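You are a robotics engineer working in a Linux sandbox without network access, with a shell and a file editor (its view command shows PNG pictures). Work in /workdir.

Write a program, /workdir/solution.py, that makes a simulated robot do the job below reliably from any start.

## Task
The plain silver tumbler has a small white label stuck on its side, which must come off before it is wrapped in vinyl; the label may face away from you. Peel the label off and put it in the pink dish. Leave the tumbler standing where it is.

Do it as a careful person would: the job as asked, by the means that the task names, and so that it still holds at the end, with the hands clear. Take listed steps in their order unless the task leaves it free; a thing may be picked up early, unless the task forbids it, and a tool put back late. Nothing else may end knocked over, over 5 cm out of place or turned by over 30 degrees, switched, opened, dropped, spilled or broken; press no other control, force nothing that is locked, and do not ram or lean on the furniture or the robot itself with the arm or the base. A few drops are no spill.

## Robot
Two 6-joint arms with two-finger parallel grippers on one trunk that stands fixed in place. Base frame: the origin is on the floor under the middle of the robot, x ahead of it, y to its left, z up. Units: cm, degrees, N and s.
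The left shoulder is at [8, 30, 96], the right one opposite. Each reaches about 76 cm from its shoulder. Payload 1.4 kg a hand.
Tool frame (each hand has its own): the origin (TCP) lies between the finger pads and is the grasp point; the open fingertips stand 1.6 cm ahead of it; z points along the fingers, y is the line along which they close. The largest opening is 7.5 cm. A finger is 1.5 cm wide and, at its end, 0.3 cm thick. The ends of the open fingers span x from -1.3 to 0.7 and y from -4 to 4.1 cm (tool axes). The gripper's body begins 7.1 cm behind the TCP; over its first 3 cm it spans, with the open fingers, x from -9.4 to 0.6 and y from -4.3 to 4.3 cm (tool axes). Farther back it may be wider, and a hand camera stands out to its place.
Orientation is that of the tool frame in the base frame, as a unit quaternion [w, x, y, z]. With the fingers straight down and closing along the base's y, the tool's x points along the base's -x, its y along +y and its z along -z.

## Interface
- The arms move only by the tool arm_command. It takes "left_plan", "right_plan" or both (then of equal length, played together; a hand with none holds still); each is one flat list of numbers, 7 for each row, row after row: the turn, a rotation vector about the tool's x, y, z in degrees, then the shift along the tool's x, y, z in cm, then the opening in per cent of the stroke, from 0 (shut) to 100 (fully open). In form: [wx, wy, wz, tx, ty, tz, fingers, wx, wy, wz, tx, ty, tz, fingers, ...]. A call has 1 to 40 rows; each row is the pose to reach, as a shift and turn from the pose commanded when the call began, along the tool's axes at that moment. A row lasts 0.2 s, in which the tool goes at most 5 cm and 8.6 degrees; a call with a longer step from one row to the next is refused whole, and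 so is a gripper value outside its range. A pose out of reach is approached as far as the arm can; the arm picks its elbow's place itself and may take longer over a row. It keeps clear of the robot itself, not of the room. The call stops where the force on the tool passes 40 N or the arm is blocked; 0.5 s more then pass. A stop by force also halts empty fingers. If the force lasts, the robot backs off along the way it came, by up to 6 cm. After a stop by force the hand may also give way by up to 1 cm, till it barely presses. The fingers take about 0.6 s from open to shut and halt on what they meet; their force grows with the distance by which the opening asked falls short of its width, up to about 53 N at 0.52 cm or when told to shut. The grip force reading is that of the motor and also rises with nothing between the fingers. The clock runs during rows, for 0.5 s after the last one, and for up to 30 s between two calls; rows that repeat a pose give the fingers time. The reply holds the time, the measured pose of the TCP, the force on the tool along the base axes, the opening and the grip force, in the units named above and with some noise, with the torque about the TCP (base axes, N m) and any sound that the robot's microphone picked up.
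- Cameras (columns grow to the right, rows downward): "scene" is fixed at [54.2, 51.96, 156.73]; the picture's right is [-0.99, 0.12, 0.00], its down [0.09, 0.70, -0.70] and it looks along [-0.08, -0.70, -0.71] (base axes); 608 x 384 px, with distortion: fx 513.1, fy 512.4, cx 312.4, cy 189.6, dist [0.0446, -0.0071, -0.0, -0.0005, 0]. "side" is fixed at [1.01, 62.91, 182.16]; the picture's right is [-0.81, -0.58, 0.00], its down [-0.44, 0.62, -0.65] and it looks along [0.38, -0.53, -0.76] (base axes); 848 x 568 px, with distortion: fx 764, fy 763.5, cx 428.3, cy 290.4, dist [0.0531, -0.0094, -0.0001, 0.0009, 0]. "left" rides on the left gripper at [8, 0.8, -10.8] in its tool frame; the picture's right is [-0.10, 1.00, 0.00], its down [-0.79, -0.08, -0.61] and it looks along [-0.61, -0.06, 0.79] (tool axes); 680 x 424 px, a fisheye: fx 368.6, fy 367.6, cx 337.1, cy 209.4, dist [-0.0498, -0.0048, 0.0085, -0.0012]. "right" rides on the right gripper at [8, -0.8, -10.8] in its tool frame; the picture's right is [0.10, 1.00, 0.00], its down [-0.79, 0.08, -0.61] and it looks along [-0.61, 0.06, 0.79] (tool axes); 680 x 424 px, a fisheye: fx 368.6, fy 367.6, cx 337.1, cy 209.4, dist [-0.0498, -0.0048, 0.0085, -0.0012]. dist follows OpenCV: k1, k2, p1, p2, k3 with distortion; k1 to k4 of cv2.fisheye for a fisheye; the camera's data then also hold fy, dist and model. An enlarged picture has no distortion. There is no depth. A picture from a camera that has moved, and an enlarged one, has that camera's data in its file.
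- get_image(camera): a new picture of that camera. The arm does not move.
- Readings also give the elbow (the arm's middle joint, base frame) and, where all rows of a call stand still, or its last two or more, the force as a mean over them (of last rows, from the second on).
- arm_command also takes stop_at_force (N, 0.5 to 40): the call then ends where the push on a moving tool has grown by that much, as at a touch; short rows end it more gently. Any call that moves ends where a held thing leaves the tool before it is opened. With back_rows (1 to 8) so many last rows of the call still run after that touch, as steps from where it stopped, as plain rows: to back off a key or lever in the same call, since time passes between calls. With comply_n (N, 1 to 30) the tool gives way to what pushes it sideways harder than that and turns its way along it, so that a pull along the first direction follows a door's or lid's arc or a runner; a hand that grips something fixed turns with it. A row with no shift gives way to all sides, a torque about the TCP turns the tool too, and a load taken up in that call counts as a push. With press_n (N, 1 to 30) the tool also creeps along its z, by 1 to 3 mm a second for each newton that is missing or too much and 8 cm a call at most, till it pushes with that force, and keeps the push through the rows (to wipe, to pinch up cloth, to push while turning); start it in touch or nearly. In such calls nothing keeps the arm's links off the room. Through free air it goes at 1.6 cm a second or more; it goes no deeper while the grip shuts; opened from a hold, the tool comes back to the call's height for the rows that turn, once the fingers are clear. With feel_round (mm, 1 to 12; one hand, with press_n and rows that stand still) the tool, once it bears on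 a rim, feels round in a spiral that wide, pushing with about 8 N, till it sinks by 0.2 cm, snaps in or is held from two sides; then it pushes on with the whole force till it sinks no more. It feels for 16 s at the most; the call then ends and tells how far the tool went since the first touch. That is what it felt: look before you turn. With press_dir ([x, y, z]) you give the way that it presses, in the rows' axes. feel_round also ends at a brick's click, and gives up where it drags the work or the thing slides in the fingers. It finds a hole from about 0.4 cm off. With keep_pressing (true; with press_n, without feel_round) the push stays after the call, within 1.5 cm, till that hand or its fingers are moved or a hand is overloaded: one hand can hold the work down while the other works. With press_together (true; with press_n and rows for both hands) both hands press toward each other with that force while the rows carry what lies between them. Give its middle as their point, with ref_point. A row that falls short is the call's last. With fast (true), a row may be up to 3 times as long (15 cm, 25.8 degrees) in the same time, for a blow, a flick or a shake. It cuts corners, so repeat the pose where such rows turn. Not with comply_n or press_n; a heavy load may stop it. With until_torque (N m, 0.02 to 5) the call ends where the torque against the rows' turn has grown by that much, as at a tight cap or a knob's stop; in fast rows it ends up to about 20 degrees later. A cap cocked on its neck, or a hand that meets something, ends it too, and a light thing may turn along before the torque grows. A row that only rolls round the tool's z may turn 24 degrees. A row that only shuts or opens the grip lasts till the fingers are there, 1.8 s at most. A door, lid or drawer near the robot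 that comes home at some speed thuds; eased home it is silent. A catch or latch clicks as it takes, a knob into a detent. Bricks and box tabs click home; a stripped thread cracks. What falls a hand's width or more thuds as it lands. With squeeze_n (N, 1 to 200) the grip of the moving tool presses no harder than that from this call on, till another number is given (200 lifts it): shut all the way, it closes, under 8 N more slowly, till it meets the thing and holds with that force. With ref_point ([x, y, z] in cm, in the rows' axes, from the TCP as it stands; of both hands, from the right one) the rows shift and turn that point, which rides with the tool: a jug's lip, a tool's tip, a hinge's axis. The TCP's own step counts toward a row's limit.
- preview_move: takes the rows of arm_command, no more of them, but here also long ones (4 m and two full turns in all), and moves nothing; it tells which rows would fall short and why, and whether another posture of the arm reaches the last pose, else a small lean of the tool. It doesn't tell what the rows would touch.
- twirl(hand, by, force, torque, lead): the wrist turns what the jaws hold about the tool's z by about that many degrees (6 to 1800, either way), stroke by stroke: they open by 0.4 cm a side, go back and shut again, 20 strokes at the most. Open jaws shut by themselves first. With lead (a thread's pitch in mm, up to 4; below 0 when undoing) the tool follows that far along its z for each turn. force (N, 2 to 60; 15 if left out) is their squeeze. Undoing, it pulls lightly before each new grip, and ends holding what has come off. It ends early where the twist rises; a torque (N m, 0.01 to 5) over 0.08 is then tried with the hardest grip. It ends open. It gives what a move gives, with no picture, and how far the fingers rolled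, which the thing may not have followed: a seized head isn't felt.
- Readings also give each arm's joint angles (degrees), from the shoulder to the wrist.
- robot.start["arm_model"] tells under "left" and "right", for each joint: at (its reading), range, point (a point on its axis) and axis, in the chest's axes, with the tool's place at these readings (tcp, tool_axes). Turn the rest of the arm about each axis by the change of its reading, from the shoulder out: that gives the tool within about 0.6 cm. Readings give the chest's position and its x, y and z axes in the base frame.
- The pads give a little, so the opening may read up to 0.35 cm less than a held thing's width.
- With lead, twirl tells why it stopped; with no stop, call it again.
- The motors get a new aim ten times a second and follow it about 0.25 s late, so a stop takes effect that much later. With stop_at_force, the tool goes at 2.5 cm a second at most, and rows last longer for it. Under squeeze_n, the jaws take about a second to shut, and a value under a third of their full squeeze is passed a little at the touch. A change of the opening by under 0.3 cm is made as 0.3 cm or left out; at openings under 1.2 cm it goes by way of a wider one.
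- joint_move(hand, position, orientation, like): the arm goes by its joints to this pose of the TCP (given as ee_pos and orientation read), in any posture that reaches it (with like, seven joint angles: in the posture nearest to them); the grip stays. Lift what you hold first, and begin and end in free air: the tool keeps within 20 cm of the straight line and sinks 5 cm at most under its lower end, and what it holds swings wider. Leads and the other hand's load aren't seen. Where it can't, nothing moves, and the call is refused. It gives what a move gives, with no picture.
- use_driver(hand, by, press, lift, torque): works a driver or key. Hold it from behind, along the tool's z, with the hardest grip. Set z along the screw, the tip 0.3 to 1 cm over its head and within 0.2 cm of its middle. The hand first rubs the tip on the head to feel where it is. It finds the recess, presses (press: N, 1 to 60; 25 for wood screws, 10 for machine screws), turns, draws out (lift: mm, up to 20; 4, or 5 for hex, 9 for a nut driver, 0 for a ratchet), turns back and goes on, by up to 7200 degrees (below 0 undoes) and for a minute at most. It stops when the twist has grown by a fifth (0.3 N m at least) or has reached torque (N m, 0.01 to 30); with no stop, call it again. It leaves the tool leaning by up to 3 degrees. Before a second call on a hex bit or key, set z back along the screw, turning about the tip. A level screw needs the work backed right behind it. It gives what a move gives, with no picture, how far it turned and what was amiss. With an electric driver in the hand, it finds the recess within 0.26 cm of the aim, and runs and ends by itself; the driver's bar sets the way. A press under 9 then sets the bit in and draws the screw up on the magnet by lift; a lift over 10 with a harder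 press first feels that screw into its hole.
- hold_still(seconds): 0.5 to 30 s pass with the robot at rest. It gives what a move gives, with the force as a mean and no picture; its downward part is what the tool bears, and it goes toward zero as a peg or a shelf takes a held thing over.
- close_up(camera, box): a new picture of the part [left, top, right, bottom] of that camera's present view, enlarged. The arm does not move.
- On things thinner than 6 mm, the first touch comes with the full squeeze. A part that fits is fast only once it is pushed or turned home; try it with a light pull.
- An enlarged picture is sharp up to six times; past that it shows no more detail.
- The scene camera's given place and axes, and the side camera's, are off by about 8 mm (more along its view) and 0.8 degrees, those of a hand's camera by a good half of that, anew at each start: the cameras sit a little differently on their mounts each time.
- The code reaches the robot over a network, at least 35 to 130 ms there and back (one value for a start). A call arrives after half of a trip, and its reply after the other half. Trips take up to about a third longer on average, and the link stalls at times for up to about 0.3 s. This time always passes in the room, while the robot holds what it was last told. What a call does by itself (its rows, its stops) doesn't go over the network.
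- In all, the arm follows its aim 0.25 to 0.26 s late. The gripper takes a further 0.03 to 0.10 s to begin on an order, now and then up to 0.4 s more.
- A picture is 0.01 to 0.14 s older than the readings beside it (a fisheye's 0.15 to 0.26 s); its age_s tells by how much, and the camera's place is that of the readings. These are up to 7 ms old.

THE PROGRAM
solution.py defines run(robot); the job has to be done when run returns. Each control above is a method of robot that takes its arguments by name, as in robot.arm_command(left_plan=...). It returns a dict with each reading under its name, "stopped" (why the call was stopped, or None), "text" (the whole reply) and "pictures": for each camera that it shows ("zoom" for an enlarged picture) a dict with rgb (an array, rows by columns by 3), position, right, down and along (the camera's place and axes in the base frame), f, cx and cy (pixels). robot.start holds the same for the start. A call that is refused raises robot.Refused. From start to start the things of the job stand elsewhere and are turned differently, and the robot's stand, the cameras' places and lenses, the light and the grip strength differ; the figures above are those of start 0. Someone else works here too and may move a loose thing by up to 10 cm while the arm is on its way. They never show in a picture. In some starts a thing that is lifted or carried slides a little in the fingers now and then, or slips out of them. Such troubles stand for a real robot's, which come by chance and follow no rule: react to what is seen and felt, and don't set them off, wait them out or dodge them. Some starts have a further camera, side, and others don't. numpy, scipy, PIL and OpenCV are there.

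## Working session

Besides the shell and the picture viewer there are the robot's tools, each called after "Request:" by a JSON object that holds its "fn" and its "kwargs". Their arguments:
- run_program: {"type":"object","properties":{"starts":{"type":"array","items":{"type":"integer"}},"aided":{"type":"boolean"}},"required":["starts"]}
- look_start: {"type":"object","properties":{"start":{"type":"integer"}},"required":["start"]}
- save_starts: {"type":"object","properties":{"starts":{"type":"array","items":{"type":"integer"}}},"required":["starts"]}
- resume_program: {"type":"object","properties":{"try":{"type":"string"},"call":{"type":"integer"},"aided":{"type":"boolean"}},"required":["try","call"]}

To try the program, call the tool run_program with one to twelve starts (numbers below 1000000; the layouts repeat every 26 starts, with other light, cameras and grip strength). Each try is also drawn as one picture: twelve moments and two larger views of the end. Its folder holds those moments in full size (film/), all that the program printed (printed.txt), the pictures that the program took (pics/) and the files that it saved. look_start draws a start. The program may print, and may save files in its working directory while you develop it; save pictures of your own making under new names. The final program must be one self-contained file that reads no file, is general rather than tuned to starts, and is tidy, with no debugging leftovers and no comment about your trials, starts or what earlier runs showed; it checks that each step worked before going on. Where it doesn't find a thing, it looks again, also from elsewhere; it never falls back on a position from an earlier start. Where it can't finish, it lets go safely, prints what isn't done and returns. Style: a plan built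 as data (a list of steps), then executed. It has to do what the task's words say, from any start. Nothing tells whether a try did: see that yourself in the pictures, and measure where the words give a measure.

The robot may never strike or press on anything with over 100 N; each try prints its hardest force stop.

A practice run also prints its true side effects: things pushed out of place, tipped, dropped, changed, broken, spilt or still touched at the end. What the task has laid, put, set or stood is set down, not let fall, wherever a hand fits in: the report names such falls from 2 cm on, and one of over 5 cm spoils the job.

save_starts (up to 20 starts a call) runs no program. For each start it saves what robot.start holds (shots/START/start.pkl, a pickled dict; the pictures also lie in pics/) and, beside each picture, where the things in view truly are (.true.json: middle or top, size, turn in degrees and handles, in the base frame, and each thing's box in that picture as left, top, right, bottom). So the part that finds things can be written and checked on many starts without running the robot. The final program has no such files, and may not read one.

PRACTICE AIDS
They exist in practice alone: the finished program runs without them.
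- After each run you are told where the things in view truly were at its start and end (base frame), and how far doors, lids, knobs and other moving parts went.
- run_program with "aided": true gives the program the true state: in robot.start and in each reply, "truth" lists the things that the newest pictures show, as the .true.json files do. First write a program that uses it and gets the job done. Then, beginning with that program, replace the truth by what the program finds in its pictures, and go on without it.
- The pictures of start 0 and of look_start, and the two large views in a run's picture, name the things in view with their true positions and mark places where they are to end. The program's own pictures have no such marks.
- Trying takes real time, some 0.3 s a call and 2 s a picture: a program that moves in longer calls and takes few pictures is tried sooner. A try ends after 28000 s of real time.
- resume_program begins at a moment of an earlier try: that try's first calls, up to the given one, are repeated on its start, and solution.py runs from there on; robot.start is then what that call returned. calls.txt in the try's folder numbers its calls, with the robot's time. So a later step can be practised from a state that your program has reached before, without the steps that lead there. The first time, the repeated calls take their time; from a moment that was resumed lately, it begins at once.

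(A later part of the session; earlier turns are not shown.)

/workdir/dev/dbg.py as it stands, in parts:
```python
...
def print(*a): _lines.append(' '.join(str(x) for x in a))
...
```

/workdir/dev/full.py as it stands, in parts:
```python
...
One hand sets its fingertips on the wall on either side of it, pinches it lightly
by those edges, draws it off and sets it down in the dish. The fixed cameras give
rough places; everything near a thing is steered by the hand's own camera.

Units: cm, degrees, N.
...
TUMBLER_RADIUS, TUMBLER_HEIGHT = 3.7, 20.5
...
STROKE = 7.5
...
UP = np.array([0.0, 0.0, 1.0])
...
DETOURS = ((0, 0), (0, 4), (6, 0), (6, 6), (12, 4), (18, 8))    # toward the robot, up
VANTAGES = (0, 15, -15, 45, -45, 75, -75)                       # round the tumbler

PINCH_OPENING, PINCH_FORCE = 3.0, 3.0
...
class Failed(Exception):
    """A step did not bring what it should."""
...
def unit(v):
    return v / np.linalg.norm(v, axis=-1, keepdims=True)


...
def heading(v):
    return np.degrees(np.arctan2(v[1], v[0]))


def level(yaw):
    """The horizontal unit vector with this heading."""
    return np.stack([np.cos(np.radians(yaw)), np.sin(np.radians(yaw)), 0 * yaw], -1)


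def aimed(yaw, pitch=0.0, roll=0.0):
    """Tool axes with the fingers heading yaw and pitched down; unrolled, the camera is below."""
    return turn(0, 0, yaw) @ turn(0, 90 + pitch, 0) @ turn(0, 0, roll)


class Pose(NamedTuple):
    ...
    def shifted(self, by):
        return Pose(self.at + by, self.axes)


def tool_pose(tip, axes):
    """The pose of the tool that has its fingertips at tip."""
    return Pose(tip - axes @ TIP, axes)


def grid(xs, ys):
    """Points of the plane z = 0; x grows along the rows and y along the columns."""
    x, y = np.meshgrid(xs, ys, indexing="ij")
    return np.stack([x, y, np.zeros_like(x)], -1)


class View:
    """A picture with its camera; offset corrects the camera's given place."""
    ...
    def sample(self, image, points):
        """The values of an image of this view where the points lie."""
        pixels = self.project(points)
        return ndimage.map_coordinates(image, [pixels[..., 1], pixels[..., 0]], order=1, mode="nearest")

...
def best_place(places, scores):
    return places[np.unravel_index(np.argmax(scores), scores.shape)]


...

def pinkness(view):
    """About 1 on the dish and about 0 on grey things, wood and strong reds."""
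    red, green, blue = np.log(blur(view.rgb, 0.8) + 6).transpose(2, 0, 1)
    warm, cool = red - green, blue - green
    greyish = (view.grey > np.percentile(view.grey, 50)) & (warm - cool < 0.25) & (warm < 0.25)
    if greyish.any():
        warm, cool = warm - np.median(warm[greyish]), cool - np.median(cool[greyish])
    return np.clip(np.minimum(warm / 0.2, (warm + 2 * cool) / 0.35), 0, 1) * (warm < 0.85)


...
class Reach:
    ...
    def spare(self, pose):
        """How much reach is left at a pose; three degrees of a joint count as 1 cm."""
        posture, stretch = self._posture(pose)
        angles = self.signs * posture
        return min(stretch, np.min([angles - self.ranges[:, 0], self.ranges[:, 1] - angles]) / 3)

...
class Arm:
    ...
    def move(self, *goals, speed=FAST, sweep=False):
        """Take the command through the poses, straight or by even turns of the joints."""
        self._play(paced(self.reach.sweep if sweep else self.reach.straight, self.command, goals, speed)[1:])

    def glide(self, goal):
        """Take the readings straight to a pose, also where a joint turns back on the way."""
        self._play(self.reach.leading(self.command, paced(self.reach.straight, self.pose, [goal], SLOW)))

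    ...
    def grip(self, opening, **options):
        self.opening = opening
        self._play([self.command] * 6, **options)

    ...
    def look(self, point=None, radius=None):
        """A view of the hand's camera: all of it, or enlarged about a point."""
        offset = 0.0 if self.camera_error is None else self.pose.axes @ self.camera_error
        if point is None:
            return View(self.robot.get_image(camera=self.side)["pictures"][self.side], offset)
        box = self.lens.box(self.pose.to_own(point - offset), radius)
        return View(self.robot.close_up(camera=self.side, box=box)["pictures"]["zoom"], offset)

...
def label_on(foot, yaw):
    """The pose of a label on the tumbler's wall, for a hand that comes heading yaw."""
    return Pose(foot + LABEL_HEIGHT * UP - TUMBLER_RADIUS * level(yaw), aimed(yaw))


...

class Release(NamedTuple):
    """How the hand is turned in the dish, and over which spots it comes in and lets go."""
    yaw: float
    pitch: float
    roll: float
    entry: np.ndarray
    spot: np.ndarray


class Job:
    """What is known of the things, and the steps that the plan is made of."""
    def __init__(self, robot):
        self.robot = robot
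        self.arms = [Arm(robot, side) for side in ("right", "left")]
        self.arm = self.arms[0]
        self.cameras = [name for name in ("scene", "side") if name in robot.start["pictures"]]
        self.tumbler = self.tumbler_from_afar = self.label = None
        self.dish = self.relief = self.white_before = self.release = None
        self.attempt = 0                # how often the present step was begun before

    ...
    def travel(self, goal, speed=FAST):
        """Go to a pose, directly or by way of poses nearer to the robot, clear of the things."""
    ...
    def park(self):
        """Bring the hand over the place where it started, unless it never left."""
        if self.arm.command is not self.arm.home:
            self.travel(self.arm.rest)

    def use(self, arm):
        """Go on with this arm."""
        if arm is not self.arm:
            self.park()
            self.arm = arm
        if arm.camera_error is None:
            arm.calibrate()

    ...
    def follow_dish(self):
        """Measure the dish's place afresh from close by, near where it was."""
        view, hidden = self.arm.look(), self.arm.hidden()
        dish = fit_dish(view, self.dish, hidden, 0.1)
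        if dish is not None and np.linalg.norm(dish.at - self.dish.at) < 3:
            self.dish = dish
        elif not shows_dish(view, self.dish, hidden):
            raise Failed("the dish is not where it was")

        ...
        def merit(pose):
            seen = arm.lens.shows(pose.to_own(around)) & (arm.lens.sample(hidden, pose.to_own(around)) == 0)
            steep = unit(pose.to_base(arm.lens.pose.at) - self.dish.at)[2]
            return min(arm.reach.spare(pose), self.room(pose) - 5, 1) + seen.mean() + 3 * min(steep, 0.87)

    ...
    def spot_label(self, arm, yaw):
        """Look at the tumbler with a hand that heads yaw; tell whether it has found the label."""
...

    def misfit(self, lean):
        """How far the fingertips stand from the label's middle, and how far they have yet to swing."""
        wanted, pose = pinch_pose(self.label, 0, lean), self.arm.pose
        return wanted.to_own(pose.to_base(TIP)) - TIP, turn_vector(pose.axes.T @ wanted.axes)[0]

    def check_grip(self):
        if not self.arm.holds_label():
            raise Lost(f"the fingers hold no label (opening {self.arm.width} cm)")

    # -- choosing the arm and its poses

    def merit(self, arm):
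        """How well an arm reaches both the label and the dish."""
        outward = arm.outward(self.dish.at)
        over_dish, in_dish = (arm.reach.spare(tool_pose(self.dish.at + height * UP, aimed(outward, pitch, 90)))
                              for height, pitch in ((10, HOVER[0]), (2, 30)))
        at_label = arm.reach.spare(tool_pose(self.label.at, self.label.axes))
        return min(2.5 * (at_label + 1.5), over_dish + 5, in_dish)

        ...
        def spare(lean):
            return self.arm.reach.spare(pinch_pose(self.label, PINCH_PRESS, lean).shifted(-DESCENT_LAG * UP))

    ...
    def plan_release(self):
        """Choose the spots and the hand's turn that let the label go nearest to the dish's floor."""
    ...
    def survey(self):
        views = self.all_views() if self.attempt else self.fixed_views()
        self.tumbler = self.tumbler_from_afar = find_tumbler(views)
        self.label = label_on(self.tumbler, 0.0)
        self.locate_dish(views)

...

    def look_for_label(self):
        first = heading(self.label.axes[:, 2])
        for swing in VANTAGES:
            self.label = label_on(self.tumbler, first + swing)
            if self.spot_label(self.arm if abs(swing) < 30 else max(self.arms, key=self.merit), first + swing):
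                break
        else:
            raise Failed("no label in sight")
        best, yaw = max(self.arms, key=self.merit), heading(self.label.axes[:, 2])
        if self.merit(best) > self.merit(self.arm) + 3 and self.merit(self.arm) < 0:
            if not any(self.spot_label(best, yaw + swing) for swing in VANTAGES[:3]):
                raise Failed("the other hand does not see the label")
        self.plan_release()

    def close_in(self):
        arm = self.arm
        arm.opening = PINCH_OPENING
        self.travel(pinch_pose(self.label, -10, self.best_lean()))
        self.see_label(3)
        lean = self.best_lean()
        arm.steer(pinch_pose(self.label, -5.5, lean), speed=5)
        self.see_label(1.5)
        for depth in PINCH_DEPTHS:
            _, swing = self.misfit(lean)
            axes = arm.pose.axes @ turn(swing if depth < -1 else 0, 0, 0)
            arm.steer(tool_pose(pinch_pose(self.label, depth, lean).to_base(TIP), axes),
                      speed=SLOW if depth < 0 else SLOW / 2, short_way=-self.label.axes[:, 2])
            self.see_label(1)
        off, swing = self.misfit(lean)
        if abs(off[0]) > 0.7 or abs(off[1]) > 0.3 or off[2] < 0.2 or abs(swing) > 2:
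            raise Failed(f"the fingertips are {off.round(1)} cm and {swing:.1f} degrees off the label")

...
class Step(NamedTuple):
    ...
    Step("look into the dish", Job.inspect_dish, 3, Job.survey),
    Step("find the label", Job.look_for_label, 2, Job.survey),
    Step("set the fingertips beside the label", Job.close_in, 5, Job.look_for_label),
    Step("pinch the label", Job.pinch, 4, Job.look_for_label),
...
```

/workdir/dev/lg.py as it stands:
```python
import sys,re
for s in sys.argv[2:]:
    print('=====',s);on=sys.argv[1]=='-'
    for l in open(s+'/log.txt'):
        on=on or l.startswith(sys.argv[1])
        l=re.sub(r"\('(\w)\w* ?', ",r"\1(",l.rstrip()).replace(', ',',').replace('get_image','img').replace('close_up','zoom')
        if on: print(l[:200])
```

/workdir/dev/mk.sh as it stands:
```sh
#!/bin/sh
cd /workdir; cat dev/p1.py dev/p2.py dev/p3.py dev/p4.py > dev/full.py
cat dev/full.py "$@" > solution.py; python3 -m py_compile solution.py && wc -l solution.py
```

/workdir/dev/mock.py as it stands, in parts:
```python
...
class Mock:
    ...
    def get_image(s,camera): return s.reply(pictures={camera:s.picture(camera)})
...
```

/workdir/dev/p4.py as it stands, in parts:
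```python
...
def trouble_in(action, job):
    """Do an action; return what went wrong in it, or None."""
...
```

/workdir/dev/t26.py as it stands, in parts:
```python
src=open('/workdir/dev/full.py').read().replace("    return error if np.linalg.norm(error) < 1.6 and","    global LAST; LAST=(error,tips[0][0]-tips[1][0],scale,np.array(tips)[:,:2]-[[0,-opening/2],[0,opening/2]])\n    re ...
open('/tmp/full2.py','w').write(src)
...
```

```bash
cd /workdir && python3 - <<'E'
import re
def sub(f,a,b):
    s=open(f).read();assert s.count(a)==1,(f,a,s.count(a));open(f,'w').write(s.replace(a,b))
sub('dev/p1.py','''by those edges, draws it off and sets it down in the dish. The fixed cameras give
rough places; everything near a thing is steered by the hand's own camera.
''','''by those edges, draws it off and sets it down in the dish. If the label faces away,
the tumbler is first turned on its spot. The fixed cameras give rough places;
everything near a thing is steered by the hand's own camera.
''')
sub('dev/p1.py','''VANTAGES = (0, 15, -15, 45, -45, 75, -75)                       # round the tumbler
''','''VANTAGES = (0, 15, -15)                                         # round the tumbler

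FACING = 45.0                           # a label that is turned farther from the nearer arm faces away
GRIP_HEIGHT, GRIP_PITCH = 13.0, 10.0    # of the fingers that turn the tumbler
GRIP_SHORT = 1.4                        # they stop so far before its axis, as it all but fills their stroke
GRIP_OPENING, GRIP_FORCE = 5.5, 10.0
GRIP_SWINGS = (30, 25, 20, 15, 10)      # to either side in one stroke; the later ones gain reach
''')
sub('dev/p2.py','''def pinkness(view):''','''def fit_tumbler(view, guess, span):
    """The tumbler's foot within span of a guess, from its two flanks in a near view; or None."""
    middle = guess + GRIP_HEIGHT * UP
    ahead = (middle - view.pose.at) * [1, 1, 0]
    aside = unit(np.cross(UP, ahead))
    offsets = np.arange(-TUMBLER_RADIUS - span, TUMBLER_RADIUS + span, 0.04)
    cells = grid(np.arange(-6, 4.1, 0.1), offsets)
    colours = np.log(view.rgb + 8).transpose(2, 0, 1)

    def sharpness(lean):
        points = middle + cells @ [UP + lean * aside, aside, ahead]
        patch = np.array([view.sample(colour, points) for colour in colours])
        fine, coarse = (ndimage.gaussian_filter(patch, (0, 5, sigma), order=(0, 0, 1)) for sigma in (1.2, 3.5))
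        return np.log(np.linalg.norm(fine - coarse, axis=0) + 0.002).mean(0)

    edges = ndimage.maximum_filter1d([sharpness(lean) for lean in np.arange(-0.2, 0.2, 0.01)], 5, axis=0)
    edges -= np.percentile(edges, 25)
    pairs = np.stack(np.meshgrid(offsets, offsets), -1)
    wide_enough = abs((pairs[..., 0] - pairs[..., 1]) / (2 * TUMBLER_RADIUS) - 1.03) < span / np.linalg.norm(ahead)
    scores = np.max(edges[:, :, None] * edges[:, None, :], 0) * wide_enough
    left, right = unit(ahead + best_place(pairs, scores)[:, None] * aside)
    axis = view.pose.at + unit(left + right) * 2 * TUMBLER_RADIUS / np.linalg.norm(left - right)
    return np.r_[axis[:2], guess[2]] if scores.max() > 1 else None


def pinkness(view):''')
sub('dev/p4.py','''class Release(NamedTuple):''','''def grip_pose(foot, yaw, short=GRIP_SHORT):
    """The tool's pose, heading yaw, with its tips so far short of the tumbler's axis."""
    return tool_pose(foot + GRIP_HEIGHT * UP - short * level(yaw), aimed(yaw, GRIP_PITCH))


class Release(NamedTuple):''')
sub('dev/p4.py','''        self.attempt = 0  ''','''        self.label_faces = False        # whether it has been seen to face the robot
        self.attempt = 0  ''')
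sub('dev/p4.py','''        if dish is not None and np.linalg.norm(dish.at - self.dish.at) < 3:
            self.dish = dish
''','''        if dish is not None and np.linalg.norm(shift := dish.at - self.dish.at) < 3:
            self.dish = self.dish.shifted(shift / max(np.linalg.norm(shift), 1))
''')
sub('dev/p4.py','''        """Measure the dish's place afresh from close by, near where it was."""''','''        """Measure the dish's place afresh from close by; one such grazing view counts for 1 cm at most."""''')
sub('dev/p4.py','''    def misfit(self, lean):''','''    def sight_label(self, arm):
        """Look for the label from one vantage after the other; tell whether it was found."""
        yaw = heading(self.label.axes[:, 2])
        return any(self.spot_label(arm, yaw + swing) for swing in VANTAGES)

    def line_up(self, yaw):
        """Measure the tumbler with a hand that heads yaw; return the pose that takes hold of it."""
        arm = self.arm
        self.travel(grip_pose(self.tumbler, yaw, 12))
        for span, short in ((4, 6), (1.2, 5)):
            foot = fit_tumbler(arm.look(), self.tumbler, span)
            if foot is None:
                raise Failed("the hand does not see the tumbler")
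            self.tumbler = foot
            arm.glide(grip_pose(foot, yaw, short))
        return grip_pose(self.tumbler, yaw)

    def misfit(self, lean):''')
sub('dev/p4.py','''    # -- choosing the arm and its poses
''','''    # -- turning the tumbler

    def nearer_arm(self):
        return min(self.arms, key=lambda arm: np.linalg.norm(self.tumbler - arm.reach.hub))

    def faces_robot(self):
        """Look at the tumbler's front; tell whether the label is there."""
        self.label = label_on(self.tumbler, 0.0)
        return self.sight_label(self.arm) and abs(
            heading(self.label.axes[:, 2]) - self.nearer_arm().outward(self.tumbler)) < FACING

    def strokes(self):
        """Turn the tumbler once round on its spot, and yield with the hand clear after each stroke."""
        self.use(arm := self.nearer_arm())
        arm.opening = STROKE
        outward = arm.outward(self.tumbler)
        swing = next((swing for swing in GRIP_SWINGS if all(
            arm.reach.spare(grip_pose(self.tumbler, outward + side * swing)) > 1 for side in (-1, 1))), None)
        if swing is None:
            raise Failed("the tumbler stands too far off to be turned")
        end = self.line_up(outward + swing)
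        for _ in range(0, 360, 2 * swing):
            arm.glide(self.line_up(outward - swing))
            try:
                arm.grip(GRIP_OPENING, squeeze_n=GRIP_FORCE)
                if arm.width < GRIP_OPENING + 0.5:
                    raise Failed("the fingers do not hold the tumbler")
                arm.glide(end)
            finally:
                arm.grip(STROKE)
            arm.glide(arm.pose.shifted(-7 * level(outward + swing)))
            yield

    # -- choosing the arm and its poses
''')
s=open('dev/p4.py').read()
a=s.index('    def look_for_label(self):');b=s.index('    def close_in(self):')
s=s[:a]+'''    def bring_label_round(self):
        self.label_faces = self.label_faces or self.faces_robot() or any(self.faces_robot() for _ in self.strokes())
        if not self.label_faces:
            raise Failed("no label in sight")

    def prepare(self):
        if self.attempt and not self.sight_label(self.arm):
            raise Failed("the label is not seen on the tumbler")
        best = max(self.arms, key=self.merit)
        if self.merit(self.arm) < min(self.merit(best) - 3, 0) and not self.sight_label(best):
            raise Failed("the other hand does not see the label")
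        self.plan_release()

'''+s[b:]
s=s.replace('''    Step("find the label", Job.look_for_label, 2, Job.survey),
''','''    Step("find the label, turning the tumbler if it faces away", Job.bring_label_round, 2, Job.survey),
    Step("choose the hand and its way into the dish", Job.prepare, 2, Job.survey),
''').replace('Job.look_for_label','Job.prepare')
open('dev/p4.py','w').write(s)
E
cat > dev/t29.py <<'E'
exec(open('/workdir/dev/full.py').read().replace("return np.r_[axis[:2], guess[2]] if scores.max() > 1 else None","print('%.1f'%scores.max(),end=' ');return np.r_[axis[:2], guess[2]]"))
import pickle
for s in (0,6,11,14,22,45):
    o=pickle.load(open(f'/workdir/runs/046_start{s}/views.pkl','rb'));row=[]
    for v in o:
        p=Pose(*v['pose']);view=View(v['pic'],p.axes@v['err'])
        at=fit_tumbler(view,v['afar'],4.);at2=fit_tumbler(view,at,1.2)
        fit_tumbler(view,v['afar']+12*p.axes[:,1]*[1,1,0],4.);fit_tumbler(view,at+2.5*p.axes[:,1]*[1,1,0],1.2)
        print(s,(at-v['tum'])[:2].round(2),(at2-v['tum'])[:2].round(2))
E
sh dev/mk.sh; OMP_NUM_THREADS=1 python3 dev/t29.py
```

```text
1234 solution.py
4.9 4.7 0.3 0.3 0 [-0.01 -0.19] [-0.03 -0.17]
6.3 6.1 0.3 0.6 0 [-0.37 -0.44] [-0.36 -0.42]
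8.0 7.4 0.6 0.6 0 [-0.42  0.02] [-0.44  0.02]
7.6 7.8 0.7 0.4 0 [-0.45  0.18] [-0.33  0.21]
4.5 3.6 0.3 0.3 6 [ 1.95 -1.62] [ 1.9  -1.57]
5.3 4.7 0.2 1.2 6 [ 1.53 -1.78] [ 1.58 -1.83]
8.8 6.8 0.3 0.4 6 [ 1.43 -1.12] [ 1.53 -1.08]
8.7 7.4 0.6 0.9 6 [ 1.39 -0.93] [ 1.47 -0.91]
5.8 6.4 1.9 2.1 11 [-0.93  1.15] [-0.92  1.13]
7.9 8.6 2.2 0.4 11 [1.45 0.15] [1.42 0.16]
8.7 9.0 1.3 0.2 11 [-1.61  0.46] [-1.58  0.46]
8.0 8.0 1.1 0.2 11 [-0.09 -0.05] [-0.09 -0.07]
3.8 3.5 0.4 0.4 14 [ 1.08 -1.05] [ 1.08 -1.  ]
4.6 4.9 0.3 1.3 14 [ 0.95 -1.3 ] [ 0.86 -1.2 ]
8.6 7.1 0.4 0.8 14 [ 1.08 -0.72] [ 1.04 -0.69]
8.7 7.9 0.9 0.6 14 [ 0.97 -0.4 ] [ 0.96 -0.34]
9.1 7.5 1.6 0.7 22 [ 0.77 -0.11] [ 0.74 -0.11]
9.2 8.1 2.4 0.7 22 [ 0.82 -0.3 ] [ 0.82 -0.32]
3.9 3.9 0.5 0.6 22 [ 0.68 -0.02] [0.74 0.09]
5.5 5.6 0.9 1.0 22 [0.37 0.21] [0.36 0.24]
5.3 5.2 0.4 0.4 45 [ 1.02 -1.6 ] [ 0.99 -1.57]
6.2 6.2 0.3 0.8 45 [ 0.87 -1.97] [ 0.92 -2.04]
10.7 9.5 1.7 1.5 45 [ 0.44 -1.15] [ 0.44 -1.15]
11.1 9.2 1.8 0.7 45 [ 0.35 -0.91] [ 0.38 -0.92]
```

```bash
cd /workdir && sed -i 's/if scores.max() > 1 else None/if scores.max() > 2.5 else None/' dev/p2.py && cat > dev/x7.py <<'E'

_ft = fit_tumbler
def fit_tumbler(v, g, s):
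    r = _ft(v, g, s); print('     tumbler', r); return r
_run2 = _run
def _run(robot):
    job = Job(robot)
    job.survey()
    for n, _ in zip(range(PRE), job.strokes()):
        robot.get_image(camera='scene')
    job.park()
    job.arm.move(job.arm.home)
    print('==== now the program')
    _run2(robot)
PRE = 3
E
sh dev/mk.sh dev/dbg.py dev/x7.py
```

```text
1324 solution.py
```

Request:
{"fn": "run_program", "kwargs": {"starts": [0,22,45,6], "aided": true}}

```text
start 0: the program ran to its end; ended at 274 s after 142 calls; force stops 0; side effects: none; picture: runs/047_start0/film.png
truly, at the start (base frame, cm): size label middle [63.3, 10.0, 95.0], turned -90.0 degrees; scrap dish middle [51.8, -9.0, 81.5], turned -112.0 degrees; vinyl wad middle [51.3, -10.4, 81.1], turned -112.0 degrees; vinyl wad middle [52.3, -8.0, 81.0], turned -112.0 degrees; blank tumbler middle [67.0, 10.0, 90.2], turned -180.0 degrees; vinyl squeegee middle [74.0, -40.1, 80.5], turned -82.0 degrees; resin ball middle [75.2, 47.9, 82.3], turned -90.0 degrees; tumbler cradle middle [79.5, -27.0, 82.1], turned -90.0 degrees; vinyl overhang middle [79.2, 20.1, 83.6], its own corners [[78.7, 20.2, 80.0], [78.7, 20.2, 80.0], [79.6, 19.9, 80.0], [79.6, 19.9, 80.0]], 39% lying open; paint brush middle [79.5, -48.0, 80.4], turned -2.0 degrees
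truly, at the end (base frame, cm): size label middle [50.4, -7.6, 80.4], turned -178.0 degrees; scrap dish middle [51.8, -9.0, 81.5], turned -112.0 degrees; vinyl wad middle [51.3, -10.4, 81.1], turned -112.0 degrees; vinyl wad middle [52.3, -8.0, 81.0], turned -112.0 degrees; blank tumbler middle [66.9, 9.1, 90.2], turned 126.0 degrees; vinyl squeegee middle [74.0, -40.1, 80.5], turned -82.0 degrees; tumbler cradle middle [79.5, -27.0, 82.1], turned -90.0 degrees; resin ball middle [75.2, 47.9, 82.3], turned -90.0 degrees; vinyl overhang middle [79.2, 20.1, 83.6], its own corners [[78.7, 20.2, 80.0], [78.7, 20.2, 80.0], [79.6, 19.9, 80.0], [79.6, 19.9, 80.0]], 39% lying open; paint brush middle [79.5, -48.0, 80.4], turned -2.0 degrees
truly, parts that move: weeding pen button slides from 0 (shut) to 5 (open) mm: -0 at the start, -0 to -0 on the way, -0 at the end

start 22: the program ran to its end; ended at 292 s after 154 calls; force stops 0; side effects: none; picture: runs/047_start22/film.png
truly, at the start (base frame, cm): size label middle [68.3, 0.0, 95.0], turned -90.0 degrees; scrap dish middle [62.8, -14.0, 81.5], turned 29.0 degrees; vinyl wad middle [61.8, -14.5, 81.0], turned 29.0 degrees; vinyl wad middle [64.1, -13.2, 81.1], turned 29.0 degrees; resin ball middle [80.2, 37.9, 82.3], turned -90.0 degrees; blank tumbler middle [72.0, 0.0, 90.2], turned -180.0 degrees
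truly, at the end (base frame, cm): size label middle [63.6, -14.9, 81.0], turned -22.0 degrees; scrap dish middle [62.9, -14.0, 81.5], turned 29.0 degrees; vinyl wad middle [61.9, -14.5, 81.0], turned 29.0 degrees; vinyl wad middle [64.2, -13.3, 81.1], turned 29.0 degrees; blank tumbler middle [71.7, 1.0, 90.2], turned 112.0 degrees
truly, parts that move: weeding pen button slides from 0 (shut) to 5 (open) mm: -0 at the start, -0 to -0 on the way, -0 at the end

start 45: the program crashed; ended at 37 s after 20 calls; force stops 0; side effects: none; picture: runs/047_start45/film.png
truly, at the start (base frame, cm): size label middle [68.3, 10.0, 95.0], turned -90.0 degrees; scrap dish middle [54.2, 0.8, 81.5], turned 86.0 degrees; vinyl wad middle [54.3, 2.3, 81.1], turned 86.0 degrees; vinyl wad middle [54.1, -0.3, 81.0], turned 86.0 degrees; blank tumbler middle [72.0, 10.0, 90.2], turned -180.0 degrees; vinyl squeegee middle [79.0, -40.1, 80.5], turned -82.0 degrees; resin ball middle [80.2, 47.9, 82.3], turned -90.0 degrees
truly, at the end (base frame, cm): size label middle [70.3, 8.4, 95.0], turned -61.0 degrees; scrap dish middle [54.2, 0.8, 81.5], turned 86.0 degrees; blank tumbler middle [73.5, 10.3, 90.2], turned -151.0 degrees; vinyl overhang middle [84.2, 20.1, 83.6], its own corners [[83.7, 20.2, 80.0], [83.7, 20.2, 80.0], [84.6, 19.9, 80.0], [84.6, 19.9, 80.0]], 39% lying open; vinyl wad middle [54.3, 2.3, 81.1], turned 86.0 degrees; vinyl wad middle [54.1, -0.3, 81.0], turned 86.0 degrees; long vinyl strip middle [90.3, 14.9, 81.2], its own corners [[94.4, 12.1, 82.6], [85.0, 18.5, 80.2], [85.4, 18.9, 80.1], [94.5, 12.1, 82.1]], 100% lying open; snowflake tumbler middle [93.8, 16.3, 83.7], turned -111.0 degrees; weeding pen button middle [98.4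, 4.7, 80.6], slid to -0.0 (shut 0.0, open 0.5); weeding pen middle [100.9, -1.5, 80.7], turned 21.0 degrees; resin ball middle [80.2, 47.9, 82.3], turned -90.0 degrees; vinyl squeegee middle [79.0, -40.1, 80.5], turned -82.0 degrees; tumbler cradle middle [84.5, -27.0, 82.1], turned -90.0 degrees; eye bolt middle [85.0, 48.4, 80.8], turned 100.0 degrees; resin ball middle [92.0, 47.3, 82.6], turned -90.0 degrees
truly, parts that move: weeding pen button slides from 0 (shut) to 5 (open) mm: -0 at the start, -0 to -0 on the way, -0 at the end
Traceback (most recent call last):
  File "solution.py", line 1302, in run
    try: _run(_Spy(robot))
         ~~~~^^^^^^^^^^^^^
  File "solution.py", line 1318, in _run
    for n, _ in zip(range(PRE), job.strokes()):
                ~~~^^^^^^^^^^^^^^^^^^^^^^^^^^^
  File "solution.py", line 992, in strokes
    arm.glide(end)
    ~~~~~~~~~^^^^^
  File "solution.py", line 1287, in _gl2
    _gl(s, *g); print('     glide miss', s.pose.to_base(TIP) - g[-1].to_base(TIP), turn_vector(g[-1].axes.T @ s.pose.axes))
    ~~~^^^^^^^
  File "solution.py", line 648, in glide
    self._play(self.reach.leading(self.command, paced(self.reach.straight, self.pose, [goal], SLOW)))
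    ~~~~~~~~~~^^^^^^^^^^^^^^^^^^^^^^^^^^^^^^^^^^^^^^^^^^^^^^^^^^^^^^^^^^^^^^^^^^^^^^^^^^^^^^^^^^^^^^^
  File "solution.py", line 1277, in _play2
    _play(s, poses, **o)
    ~~~~~^^^^^^^^^^^^^^^
  File "solution.py", line 640, in _play
    raise (Lost if "left the tool" in stopped else Failed)(stopped)
<run_path>.Lost: stopped in row 10 (left hand): the held thing left the tool; the commanded pose is now the measured one

start 6: the program crashed; ended at 38 s after 21 calls; force stops 0; side effects: none; picture: runs/047_start6/film.png
truly, at the start (base frame, cm): size label middle [73.3, 10.0, 95.0], turned -90.0 degrees; scrap dish middle [64.3, 2.1, 81.5], turned -26.0 degrees; vinyl wad middle [63.3, 2.6, 81.0], turned -26.0 degrees; vinyl wad middle [65.6, 1.5, 81.1], turned -26.0 degrees; blank tumbler middle [77.0, 10.0, 90.2], turned -180.0 degrees
truly, at the end (base frame, cm): size label middle [74.5, 10.5, 95.0], turned -105.0 degrees; scrap dish middle [64.3, 2.1, 81.5], turned -26.0 degrees; blank tumbler middle [78.1, 9.5, 90.2], turned 165.0 degrees; vinyl overhang middle [89.2, 20.1, 83.6], its own corners [[88.7, 20.2, 80.0], [88.7, 20.2, 80.0], [89.6, 19.9, 80.0], [89.6, 19.9, 80.0]], 39% lying open; vinyl wad middle [65.6, 1.5, 81.1], turned -26.0 degrees; vinyl wad middle [63.3, 2.6, 81.0], turned -26.0 degrees; long vinyl strip middle [95.3, 14.9, 81.2], its own corners [[99.4, 12.1, 82.6], [90.0, 18.5, 80.2], [90.4, 18.9, 80.1], [99.5, 12.1, 82.1]], 100% lying open; snowflake tumbler middle [98.8, 16.3, 83.7], turned -111.0 degrees; weeding pen button middle [103.4, 4.7, 80.6], slid to -0.0 (shut 0.0, open 0.5); weeding pen middle [105.9, -1.5, 80.7], turned 21.0 degrees; resin ball middle [85.2, 47.9, 82.3], turned -90.0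 degrees; eye bolt middle [90.0, 48.4, 80.8], turned 100.0 degrees; resin ball middle [97.0, 47.3, 82.6], turned -90.0 degrees; tumbler cradle middle [89.5, -27.0, 82.1], turned -90.0 degrees
truly, parts that move: weeding pen button slides from 0 (shut) to 5 (open) mm: -0 at the start, -0 to -0 on the way, -0 at the end
Traceback (most recent call last):
  File "solution.py", line 1302, in run
    try: _run(_Spy(robot))
         ~~~~^^^^^^^^^^^^^
  File "solution.py", line 1318, in _run
    for n, _ in zip(range(PRE), job.strokes()):
                ~~~^^^^^^^^^^^^^^^^^^^^^^^^^^^
  File "solution.py", line 991, in strokes
    raise Failed("the fingers do not hold the tumbler")
<run_path>.Failed: the fingers do not hold the tumbler
```

```bash
cd /workdir && python3 dev/lg.py - runs/047_start45 runs/047_start6 | grep -v 'camera error' | cut -c1-170; grep -E "get_image|tumbler \[|w=[67]\.[0-3]|w=5|====" runs/047_start0/log.txt | grep -v "get_image \[('size l" | sed -E "s/\('size[^)]*\),? ?//; s/\('scrap[^)]*\),? ?//" | cut -c1-120 | head -70
```

```text
===== runs/047_start45
  #1 img [s([68.3,10.0,95.0],-90.0,90),s([54.2,0.8,81.5],86.0,0),b([72.0,10.0,90.2],-180.0,0)]
  #2 img [s([68.3,10.0,95.0],-90.0,90),s([54.2,0.8,81.5],86.0,0),b([72.0,10.0,90.2],-180.0,0)]
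  #3 t=3.5 left [39.64,30.23,99.97] w=7.5  [s([68.3,10.0,95.0])]
  #4 zoom [s([68.3,10.0,95.0],-90.0,90),s([54.2,0.8,81.5],86.0,0),b([72.0,10.0,90.2],-180.0,0)]
  #5 t=5.3 left [39.76,30.3,100.47] w=7.5  [s([68.3,10.0,95.0])]
  #6 zoom [s([68.3,10.0,95.0],-90.0,90),s([54.2,0.8,81.5],86.0,0),b([72.0,10.0,90.2],-180.0,0)]
  #7 t=9.8 left [59.09,6.07,93.6] w=7.5  [s([68.3,10.0,95.0])]
  #8 img [s([68.3,10.0,95.0],-90.0,90),s([54.2,0.8,81.5],86.0,0),b([72.0,10.0,90.2],-180.0,0)]
     tumbler [72.35 10.05 80.  ]
  #9 t=14.0 left [64.84,8.41,93.25] w=7.5  [s([68.3,10.0,95.0])]
     glide miss [-0.12 -0.05 -0.13] [-0.11  0.1   0.25]
  #10 img [s([68.3,10.0,95.0],-90.0,90),s([54.2,0.8,81.5],86.0,0),b([72.0,10.0,90.2],-180.0,0)]
     tumbler [72.48 10.19 80.  ]
  #11 t=16.3 left [66.02,8.8,93.23] w=7.5  [s([68.3,10.0,95.0])]
     glide miss [-0.05 -0.   -0.15] [-0.17  0.02  0.15]
  #12 t=21.0 left [63.24,20.03,93.72] w=7.5  [s([68.3,10.0,95.0])]
  #13 img [s([68.3,10.0,95.0],-90.0,90),s([54.2,0.8,81.5],86.0,0),b([72.0,10.0,90.2],-180.0,0)]
     tumbler [73.43  9.37 80.  ]
  #14 t=25.3 left [68.23,15.05,93.16] w=7.5  [s([68.3,10.0,95.0])]
     glide miss [-0.12  0.08 -0.22] [-0.28  0.17 -0.1 ]
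  #15 img [s([68.3,10.0,95.0],-90.0,90),s([54.2,0.8,81.5],86.0,0),b([72.0,10.0,90.2],-180.0,0)]
     tumbler [73.13  9.04 80.  ]
  #16 t=27.7 left [68.65,13.97,93.22] w=7.5  [s([68.3,10.0,95.0])]
     glide miss [-0.08  0.07 -0.16] [-0.1   0.25 -0.12]
  #17 t=30.2 left [71.09,11.39,93.24] w=7.5  [s([68.3,10.0,95.0])]
     glide miss [-0.05  0.16 -0.14] [-0.1   0.25 -0.12]
  #18 t=32.4 left [71.1,11.33,93.21] w=6.8  [s([68.5,9.6,95.1])]
  #19 t=35.4 left [69.79,9.79,93.35] w=5.28 stopped in row 10 (left hand): the held thing left the tool; the commanded pose is now the measured one [s([70.3,8.4,95.0])]
  #20 t=37.4 left [69.82,9.89,93.38] w=7.49  [s([70.3,8.4,95.0])]
===== runs/047_start6
  #1 img [s([73.3,10.0,95.0],-90.0,90),s([64.3,2.1,81.5],-26.0,0),b([77.0,10.0,90.2],-180.0,0)]
  #2 img [s([73.3,10.0,95.0],-90.0,90),s([64.3,2.1,81.5],-26.0,0),b([77.0,10.0,90.2],-180.0,0)]
  #3 t=3.4 left [39.36,30.01,100.11] w=7.49  [s([73.3,10.0,95.0])]
  #4 zoom [s([73.3,10.0,95.0],-90.0,90),s([64.3,2.1,81.5],-26.0,0),b([77.0,10.0,90.2],-180.0,0)]
  #5 t=5.3 left [39.45,30.11,100.81] w=7.49  [s([73.3,10.0,95.0])]
  #6 zoom [s([73.3,10.0,95.0],-90.0,90),s([64.3,2.1,81.5],-26.0,0),b([77.0,10.0,90.2],-180.0,0)]
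  #7 t=7.6 left [39.29,30.04,100.85] w=7.49  [s([73.3,10.0,95.0])]
  #8 zoom [s([73.3,10.0,95.0],-90.0,90),s([64.3,2.1,81.5],-26.0,0),b([77.0,10.0,90.2],-180.0,0)]
  #9 t=12.2 left [63.51,7.86,93.51] w=7.49  [s([73.3,10.0,95.0])]
  #10 img [s([73.3,10.0,95.0],-90.0,90),s([64.3,2.1,81.5],-26.0,0),b([77.0,10.0,90.2],-180.0,0)]
     tumbler [78.02 10.12 80.  ]
  #11 t=16.8 left [70.61,8.24,93.24] w=7.49  [s([73.3,10.0,95.0])]
     glide miss [-0.11  0.08 -0.14] [-0.22  0.13  0.17]
  #12 img [s([73.3,10.0,95.0],-90.0,90),s([64.3,2.1,81.5],-26.0,0),b([77.0,10.0,90.2],-180.0,0)]
     tumbler [78.03 10.22 80.  ]
  #13 t=18.9 left [71.6,8.57,93.21] w=7.49  [s([73.3,10.0,95.0])]
     glide miss [-0.09  0.05 -0.17] [-0.22  0.29  0.19]
  #14 t=23.6 left [68.23,19.68,92.5] w=7.49  [s([73.3,10.0,95.0])]
  #15 img [s([73.3,10.0,95.0],-90.0,90),s([64.3,2.1,81.5],-26.0,0),b([77.0,10.0,90.2],-180.0,0)]
     tumbler [78.9   9.51 80.  ]
  #16 t=28.2 left [73.49,14.88,93.1] w=7.49  [s([73.3,10.0,95.0])]
     glide miss [-0.07  0.03 -0.28] [-0.07  0.3  -0.59]
  #17 img [s([73.3,10.0,95.0],-90.0,90),s([64.3,2.1,81.5],-26.0,0),b([77.0,10.0,90.2],-180.0,0)]
     tumbler [78.33  9.33 80.  ]
  #18 t=30.4 left [73.56,13.99,93.13] w=7.49  [s([73.3,10.0,95.0])]
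     glide miss [-0.13  0.02 -0.25] [-0.03  0.3  -0.15]
  #19 t=32.9 left [76.38,11.55,93.8] w=7.49  [s([73.3,10.0,95.0])]
     glide miss [0.14 0.12 0.43] [-0.08 -0.17  0.4 ]
  #20 t=35.7 left [76.41,11.66,93.19] w=5.46  [s([74.5,10.4,95.0])]
  #21 t=37.7 left [76.36,11.66,92.9] w=7.46  [s([74.5,10.5,95.0])]
  #1 get_image [('blank', [67.0, 10.0, 90.2], -180.0, 0)]
  #2 get_image [('blank', [67.0, 10.0, 90.2], -180.0, 0)]
  #8 get_image [('blank', [67.0, 10.0, 90.2], -180.0, 0)]
     tumbler [67.17  9.81 80.  ]
  #10 get_image [('blank', [67.0, 10.0, 90.2], -180.0, 0)]
     tumbler [67.15 10.02 80.  ]
  #13 get_image [('blank', [67.0, 10.0, 90.2], -180.0, 0)]
     tumbler [67.68  9.58 80.  ]
  #15 get_image [('blank', [67.0, 10.0, 90.2], -180.0, 0)]
     tumbler [67.28  9.34 80.  ]
  #22 get_image [('blank', [67.2, 9.6, 90.2], -118.0, 0)]
  #24 get_image [('blank', [67.2, 9.6, 90.2], -118.0, 0)]
     tumbler [67.66  9.33 80.  ]
  #26 get_image [('blank', [67.2, 9.6, 90.2], -118.0, 0)]
     tumbler [67.59  8.81 80.  ]
  #33 get_image [('blank', [67.4, 9.6, 90.2], -54.0, 0)]
  #35 get_image [('blank', [67.4, 9.6, 90.2], -54.0, 0)]
     tumbler [67.91  9.3  80.  ]
  #37 get_image [('blank', [67.4, 9.6, 90.2], -54.0, 0)]
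     tumbler [67.75  8.86 80.  ]
  #44 get_image [('blank', [67.0, 9.6, 90.2], 7.0, 0)]
==== now the program
  #47 get_image [('blank', [67.0, 9.6, 90.2], 7.0, 0)]
  #48 get_image [('blank', [67.0, 9.6, 90.2], 7.0, 0)]
  #54 get_image [('blank', [67.0, 9.6, 90.2], 7.0, 0)]
  #58 get_image [('blank', [67.0, 9.6, 90.2], 7.0, 0)]
  #59 get_image [('blank', [67.0, 9.6, 90.2], 7.0, 0)]
  #62 get_image [('blank', [67.0, 9.6, 90.2], 7.0, 0)]
  #63 get_image [('blank', [67.0, 9.6, 90.2], 7.0, 0)]
  #66 get_image [('blank', [67.0, 9.6, 90.2], 7.0, 0)]
  #67 get_image [('blank', [67.0, 9.6, 90.2], 7.0, 0)]
  #69 get_image [('blank', [67.0, 9.6, 90.2], 7.0, 0)]
     tumbler [66.63  9.27 80.  ]
  #71 get_image [('blank', [67.0, 9.6, 90.2], 7.0, 0)]
     tumbler [66.82  9.52 80.  ]
  #74 get_image [('blank', [67.0, 9.6, 90.2], 7.0, 0)]
     tumbler [67.51  9.4  80.  ]
  #76 get_image [('blank', [67.0, 9.6, 90.2], 7.0, 0)]
     tumbler [67.4   8.86 80.  ]
  #85 get_image [('blank', [66.6, 9.2, 90.2], 66.0, 0)]
  #86 get_image [('blank', [66.6, 9.2, 90.2], 66.0, 0)]
  #89 get_image [('blank', [66.6, 9.2, 90.2], 66.0, 0)]
  #90 get_image [('blank', [66.6, 9.2, 90.2], 66.0, 0)]
  #93 get_image [('blank', [66.6, 9.2, 90.2], 66.0, 0)]
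  #94 get_image [('blank', [66.6, 9.2, 90.2], 66.0, 0)]
  #96 get_image [('blank', [66.6, 9.2, 90.2], 66.0, 0)]
     tumbler [67.07  9.12 80.  ]
  #98 get_image [('blank', [66.6, 9.2, 90.2], 66.0, 0)]
     tumbler [66.83  8.75 80.  ]
  #124 get_image [('blank', [66.9, 9.1, 90.2], 126.0, 0)]
  #126 get_image [('blank', [66.9, 9.1, 90.2], 126.0, 0)]
  #129 get_image [('blank', [66.9, 9.1, 90.2], 126.0, 0)]
  #131 get_image [('blank', [66.9, 9.1, 90.2], 126.0, 0)]
  #133 get_image [('blank', [66.9, 9.1, 90.2], 126.0, 0)]
  #138 get_image [('blank', [66.9, 9.1, 90.2], 126.0, 0)]
  #141 get_image [('blank', [66.9, 9.1, 90.2], 126.0, 0)]
  #142 get_image [('blank', [66.9, 9.1, 90.2], 126.0, 0)]
```

```bash
cd /workdir && python3 - <<'E'
def sub(f,a,b):
    s=open(f).read();assert s.count(a)==1,(f,a,s.count(a));open(f,'w').write(s.replace(a,b))
sub('dev/p1.py','''GRIP_SHORT = 1.4                        # they stop so far before its axis, as it all but fills their stroke
''','')
sub('dev/p1.py','GRIP_OPENING, GRIP_FORCE = 5.5, 10.0','GRIP_OPENING, GRIP_FORCE = 6.2, 10.0')
sub('dev/p4.py','short=GRIP_SHORT','short=0.0')
sub('dev/p4.py',"outward + side * swing)) > 1 for","outward + side * swing)) > 0.6 for")
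sub('dev/x7.py',"""    for n, _ in zip(range(PRE), job.strokes()):
        robot.get_image(camera='scene')
""","""    def pre(job):
        for n, _ in zip(range(PRE), job.strokes()):
            robot.get_image(camera='scene')
    if trouble_in(pre, job): return
""")
E
cat > dev/tl.py <<'E'
import sys,re
for s in sys.argv[1:]:
    out=[];last=None
    for l in open(s+'/log.txt'):
        m=re.search(r"'blank', \[(.*?)\], (\S+), (\d+)",l)
        if m and m.groups()!=last: last=m.groups();out.append('[%s|%s|%s]'%(m[1].rsplit(',',1)[0],m[2][:-2],m[3]))
        m=re.search(r"w=([56]\.\d+|7\.[0-3]\d?) ",l)
        if m and not(out and out[-1]=='w'+m[1]): out.append('w'+m[1])
        if l.startswith(('  trouble','====','Not','Done')): out.append(l.strip()[:60])
    print(s,' '.join(out))
E
python3 dev/tl.py runs/047_start0 runs/047_start22; sh dev/mk.sh dev/dbg.py dev/x7.py
```

```text
runs/047_start0 [67.0, 10.0|-180|0] w6.8 [67.2, 9.6|-118|0] w6.83 w6.66 [67.4, 9.6|-54|0] w6.83 w6.78 [67.0, 9.6|7|0] ==== now the program w6.83 w6.8 [66.6, 9.2|66|0] w6.8 w6.76 [66.9, 9.1|126|0] [67.0, 9.0|126|1] [66.9, 9.1|126|0] Done: the label lies in the pink dish and the tumbler stands
runs/047_start22 [72.0, 0.0|-180|0] w6.75 w6.53 [72.2, 0.6|-127|0] w6.8 w6.78 [71.7, 0.7|-67|0] w6.75 [71.9, 0.4|-8|0] ==== now the program w6.78 w6.75 [71.6, 1.2|52|0] w6.83 w6.8 [71.6, 1.0|112|0] [71.7, 1.0|112|0] [71.7, 1.0|112|0] Done: the label lies in the pink dish and the tumbler stands
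1325 solution.py
```

Request:
{"fn": "run_program", "kwargs": {"starts": [45,6,14,3,18], "aided": true}}

```text
start 45: the program ran to its end; ended at 295 s after 156 calls; force stops 0; side effects: none; picture: runs/048_start45/film.png
truly, at the start (base frame, cm): size label middle [68.3, 10.0, 95.0], turned -90.0 degrees; scrap dish middle [54.2, 0.8, 81.5], turned 86.0 degrees; vinyl wad middle [54.3, 2.3, 81.1], turned 86.0 degrees; vinyl wad middle [54.1, -0.3, 81.0], turned 86.0 degrees; blank tumbler middle [72.0, 10.0, 90.2], turned -180.0 degrees; vinyl squeegee middle [79.0, -40.1, 80.5], turned -82.0 degrees; resin ball middle [80.2, 47.9, 82.3], turned -90.0 degrees
truly, at the end (base frame, cm): size label middle [52.6, 1.8, 80.4], turned -160.0 degrees; scrap dish middle [54.2, 0.8, 81.5], turned 86.0 degrees; vinyl wad middle [54.3, 2.3, 81.1], turned 86.0 degrees; vinyl wad middle [54.1, -0.3, 81.0], turned 86.0 degrees; blank tumbler middle [72.5, 11.8, 90.2], turned 174.0 degrees
truly, parts that move: weeding pen button slides from 0 (shut) to 5 (open) mm: -0 at the start, -0 to -0 on the way, -0 at the end

start 6: the program ran to its end; ended at 273 s after 145 calls; force stops 0; side effects: none; picture: runs/048_start6/film.png
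truly, at the start (base frame, cm): size label middle [73.3, 10.0, 95.0], turned -90.0 degrees; scrap dish middle [64.3, 2.1, 81.5], turned -26.0 degrees; vinyl wad middle [63.3, 2.6, 81.0], turned -26.0 degrees; vinyl wad middle [65.6, 1.5, 81.1], turned -26.0 degrees; blank tumbler middle [77.0, 10.0, 90.2], turned -180.0 degrees
truly, at the end (base frame, cm): scrap dish middle [64.3, 2.1, 81.5], turned -26.0 degrees; vinyl wad middle [63.3, 2.6, 81.0], turned -26.0 degrees; vinyl wad middle [65.6, 1.5, 81.1], turned -26.0 degrees
truly, parts that move: weeding pen button slides from 0 (shut) to 5 (open) mm: -0 at the start, -0 to -0 on the way, -0 at the end
  trouble: DIVERGED [ 0.49 -0.55  4.08] [ 0.45 -4.66 -3.77] rows 15 spare [0.43 1.43 2.58 2.68 1.78 0.52 0.23 
  trouble: stopped in row 4 (left hand): the held thing left the tool; the commanded pose is now the measured 
  trouble: the fingers do not hold the tumbler
Not done: find the label, turning the tumbler if it faces away; choose the hand and its way into the dish; set

start 14: the program ran to its end; ended at 36 s after 19 calls; force stops 0; side effects: none; picture: runs/048_start14/film.png
truly, at the start (base frame, cm): size label middle [73.3, 5.0, 95.0], turned -90.0 degrees; scrap dish middle [79.7, -12.1, 81.5], turned 161.0 degrees; vinyl wad middle [78.3, -11.6, 81.1], turned 161.0 degrees; blank tumbler middle [77.0, 5.0, 90.2], turned -180.0 degrees
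truly, at the end (base frame, cm): size label middle [73.6, 4.6, 95.0], turned -96.0 degrees; scrap dish middle [79.7, -12.1, 81.5], turned 161.0 degrees; blank tumbler middle [77.3, 4.2, 90.2], turned 174.0 degrees; vinyl overhang middle [89.2, 15.1, 83.6], its own corners [[88.7, 15.2, 80.0], [88.7, 15.2, 80.0], [89.6, 14.9, 80.0], [89.6, 14.9, 80.0]], 39% lying open; vinyl wad middle [78.3, -11.6, 81.1], turned 161.0 degrees; vinyl wad middle [80.7, -12.5, 81.0], turned 161.0 degrees; long vinyl strip middle [95.3, 9.9, 81.2], its own corners [[99.4, 7.1, 82.6], [90.0, 13.5, 80.2], [90.4, 13.9, 80.1], [99.5, 7.1, 82.1]], 100% lying open; snowflake tumbler middle [98.8, 11.3, 83.7], turned -111.0 degrees; weeding pen button middle [103.4, -0.3, 80.6], slid to -0.0 (shut 0.0, open 0.5); weeding pen middle [105.9, -6.5, 80.7], turned 21.0 degrees; resin ball middle [85.2, 42.9, 82.3], turned -90.0 degrees; eye bolt middle [90.0, 43.4, 80.8], turned 100.0 degrees; tumbler cradle middle [89.5, -32.0, 82.1], turned -90.0 degrees; resin ball middle [97.0, 42.3, 82.6], turned -90.0 degrees
truly, parts that move: weeding pen button slides from 0 (shut) to 5 (open) mm: -0 at the start, -0 to -0 on the way, -0 at the end
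  trouble: the fingers do not hold the tumbler

start 3: the program ran to its end; ended at 49 s after 24 calls; force stops 0; side effects: blank tumbler tipped; picture: runs/048_start3/film.png
truly, at the start (base frame, cm): size label middle [68.3, 0.0, 95.0], turned -90.0 degrees; scrap dish middle [60.1, -23.7, 81.5], turned -160.0 degrees; vinyl wad middle [58.7, -24.2, 81.1], turned -160.0 degrees; vinyl wad middle [61.2, -23.4, 81.0], turned -160.0 degrees; resin ball middle [80.2, 37.9, 82.3], turned -90.0 degrees; blank tumbler middle [72.0, 0.0, 90.2], turned -180.0 degrees
truly, at the end (base frame, cm): size label middle [60.2, 2.6, 80.9], turned -115.0 degrees; scrap dish middle [60.1, -23.7, 81.5], turned -160.0 degrees; blank tumbler middle [65.5, 2.8, 83.7], turned -115.0 degrees; vinyl wad middle [58.7, -24.2, 81.1], turned -160.0 degrees; vinyl overhang middle [84.2, 10.1, 83.6], its own corners [[83.7, 10.2, 80.0], [83.7, 10.2, 80.0], [84.6, 9.9, 80.0], [84.6, 9.9, 80.0]], 39% lying open; vinyl wad middle [61.2, -23.4, 81.0], turned -160.0 degrees; snowflake tumbler middle [93.8, 6.3, 83.7], turned -111.0 degrees; long vinyl strip middle [90.3, 4.9, 81.2], its own corners [[94.4, 2.1, 82.6], [85.0, 8.5, 80.2], [85.4, 8.9, 80.1], [94.5, 2.1, 82.1]], 100% lying open; resin ball middle [80.2, 37.9, 82.3], turned -90.0 degrees; eye bolt middle [85.0, 38.4, 80.8], turned 100.0 degrees; weeding pen button middle [98.4, -5.3, 80.6], slid to -0.0 (shut 0.0, open 0.5); resin ball middle [92.0, 37.3, 82.6], turned -90.0 degrees; tool tray middle [90.9, 40.4, 80.4], turned -77.0 degrees; weeding pen middle [100.9, -11.5, 80.7], turned 21.0 degrees
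truly, parts that move: weeding pen button slides from 0 (shut) to 5 (open) mm: -0 at the start, -0 to -0 on the way, -0 at the end
  trouble: the hand does not see the tumbler

start 18: the program ran to its end; ended at 387 s after 195 calls; force stops 0; side effects: blank tumbler tipped; size label was dropped, not set down; size label was let fall 12 cm into its place; picture: runs/048_start18/film.png
truly, at the start (base frame, cm): size label middle [68.3, 5.0, 95.0], turned -90.0 degrees; scrap dish middle [71.8, -10.5, 81.5], turned -165.0 degrees; vinyl wad middle [70.4, -10.9, 81.1], turned -165.0 degrees; vinyl wad middle [72.9, -10.3, 81.0], turned -165.0 degrees; blank tumbler middle [72.0, 5.0, 90.2], turned -180.0 degrees; resin ball middle [80.2, 42.9, 82.3], turned -90.0 degrees; vinyl squeegee middle [79.0, -45.1, 80.5], turned -82.0 degrees
truly, at the end (base frame, cm): size label middle [71.7, 0.3, 80.0], turned -55.0 degrees; scrap dish middle [71.8, -10.5, 81.5], turned -165.0 degrees; vinyl wad middle [70.4, -10.9, 81.1], turned -165.0 degrees; vinyl wad middle [72.9, -10.3, 81.0], turned -165.0 degrees
truly, parts that move: weeding pen button slides from 0 (shut) to 5 (open) mm: -0 at the start, -0 to -0 on the way, -0 at the end; heat gun switch turns from -12 (shut) to 12 (open) degrees: -12 at the start, -12 to -12 on the way, -12 at the end
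  trouble: no clear way for the arm
  trouble: the hand does not see the tumbler
Not done: find the label, turning the tumbler if it faces away; choose the hand and its way into the dish; set
```

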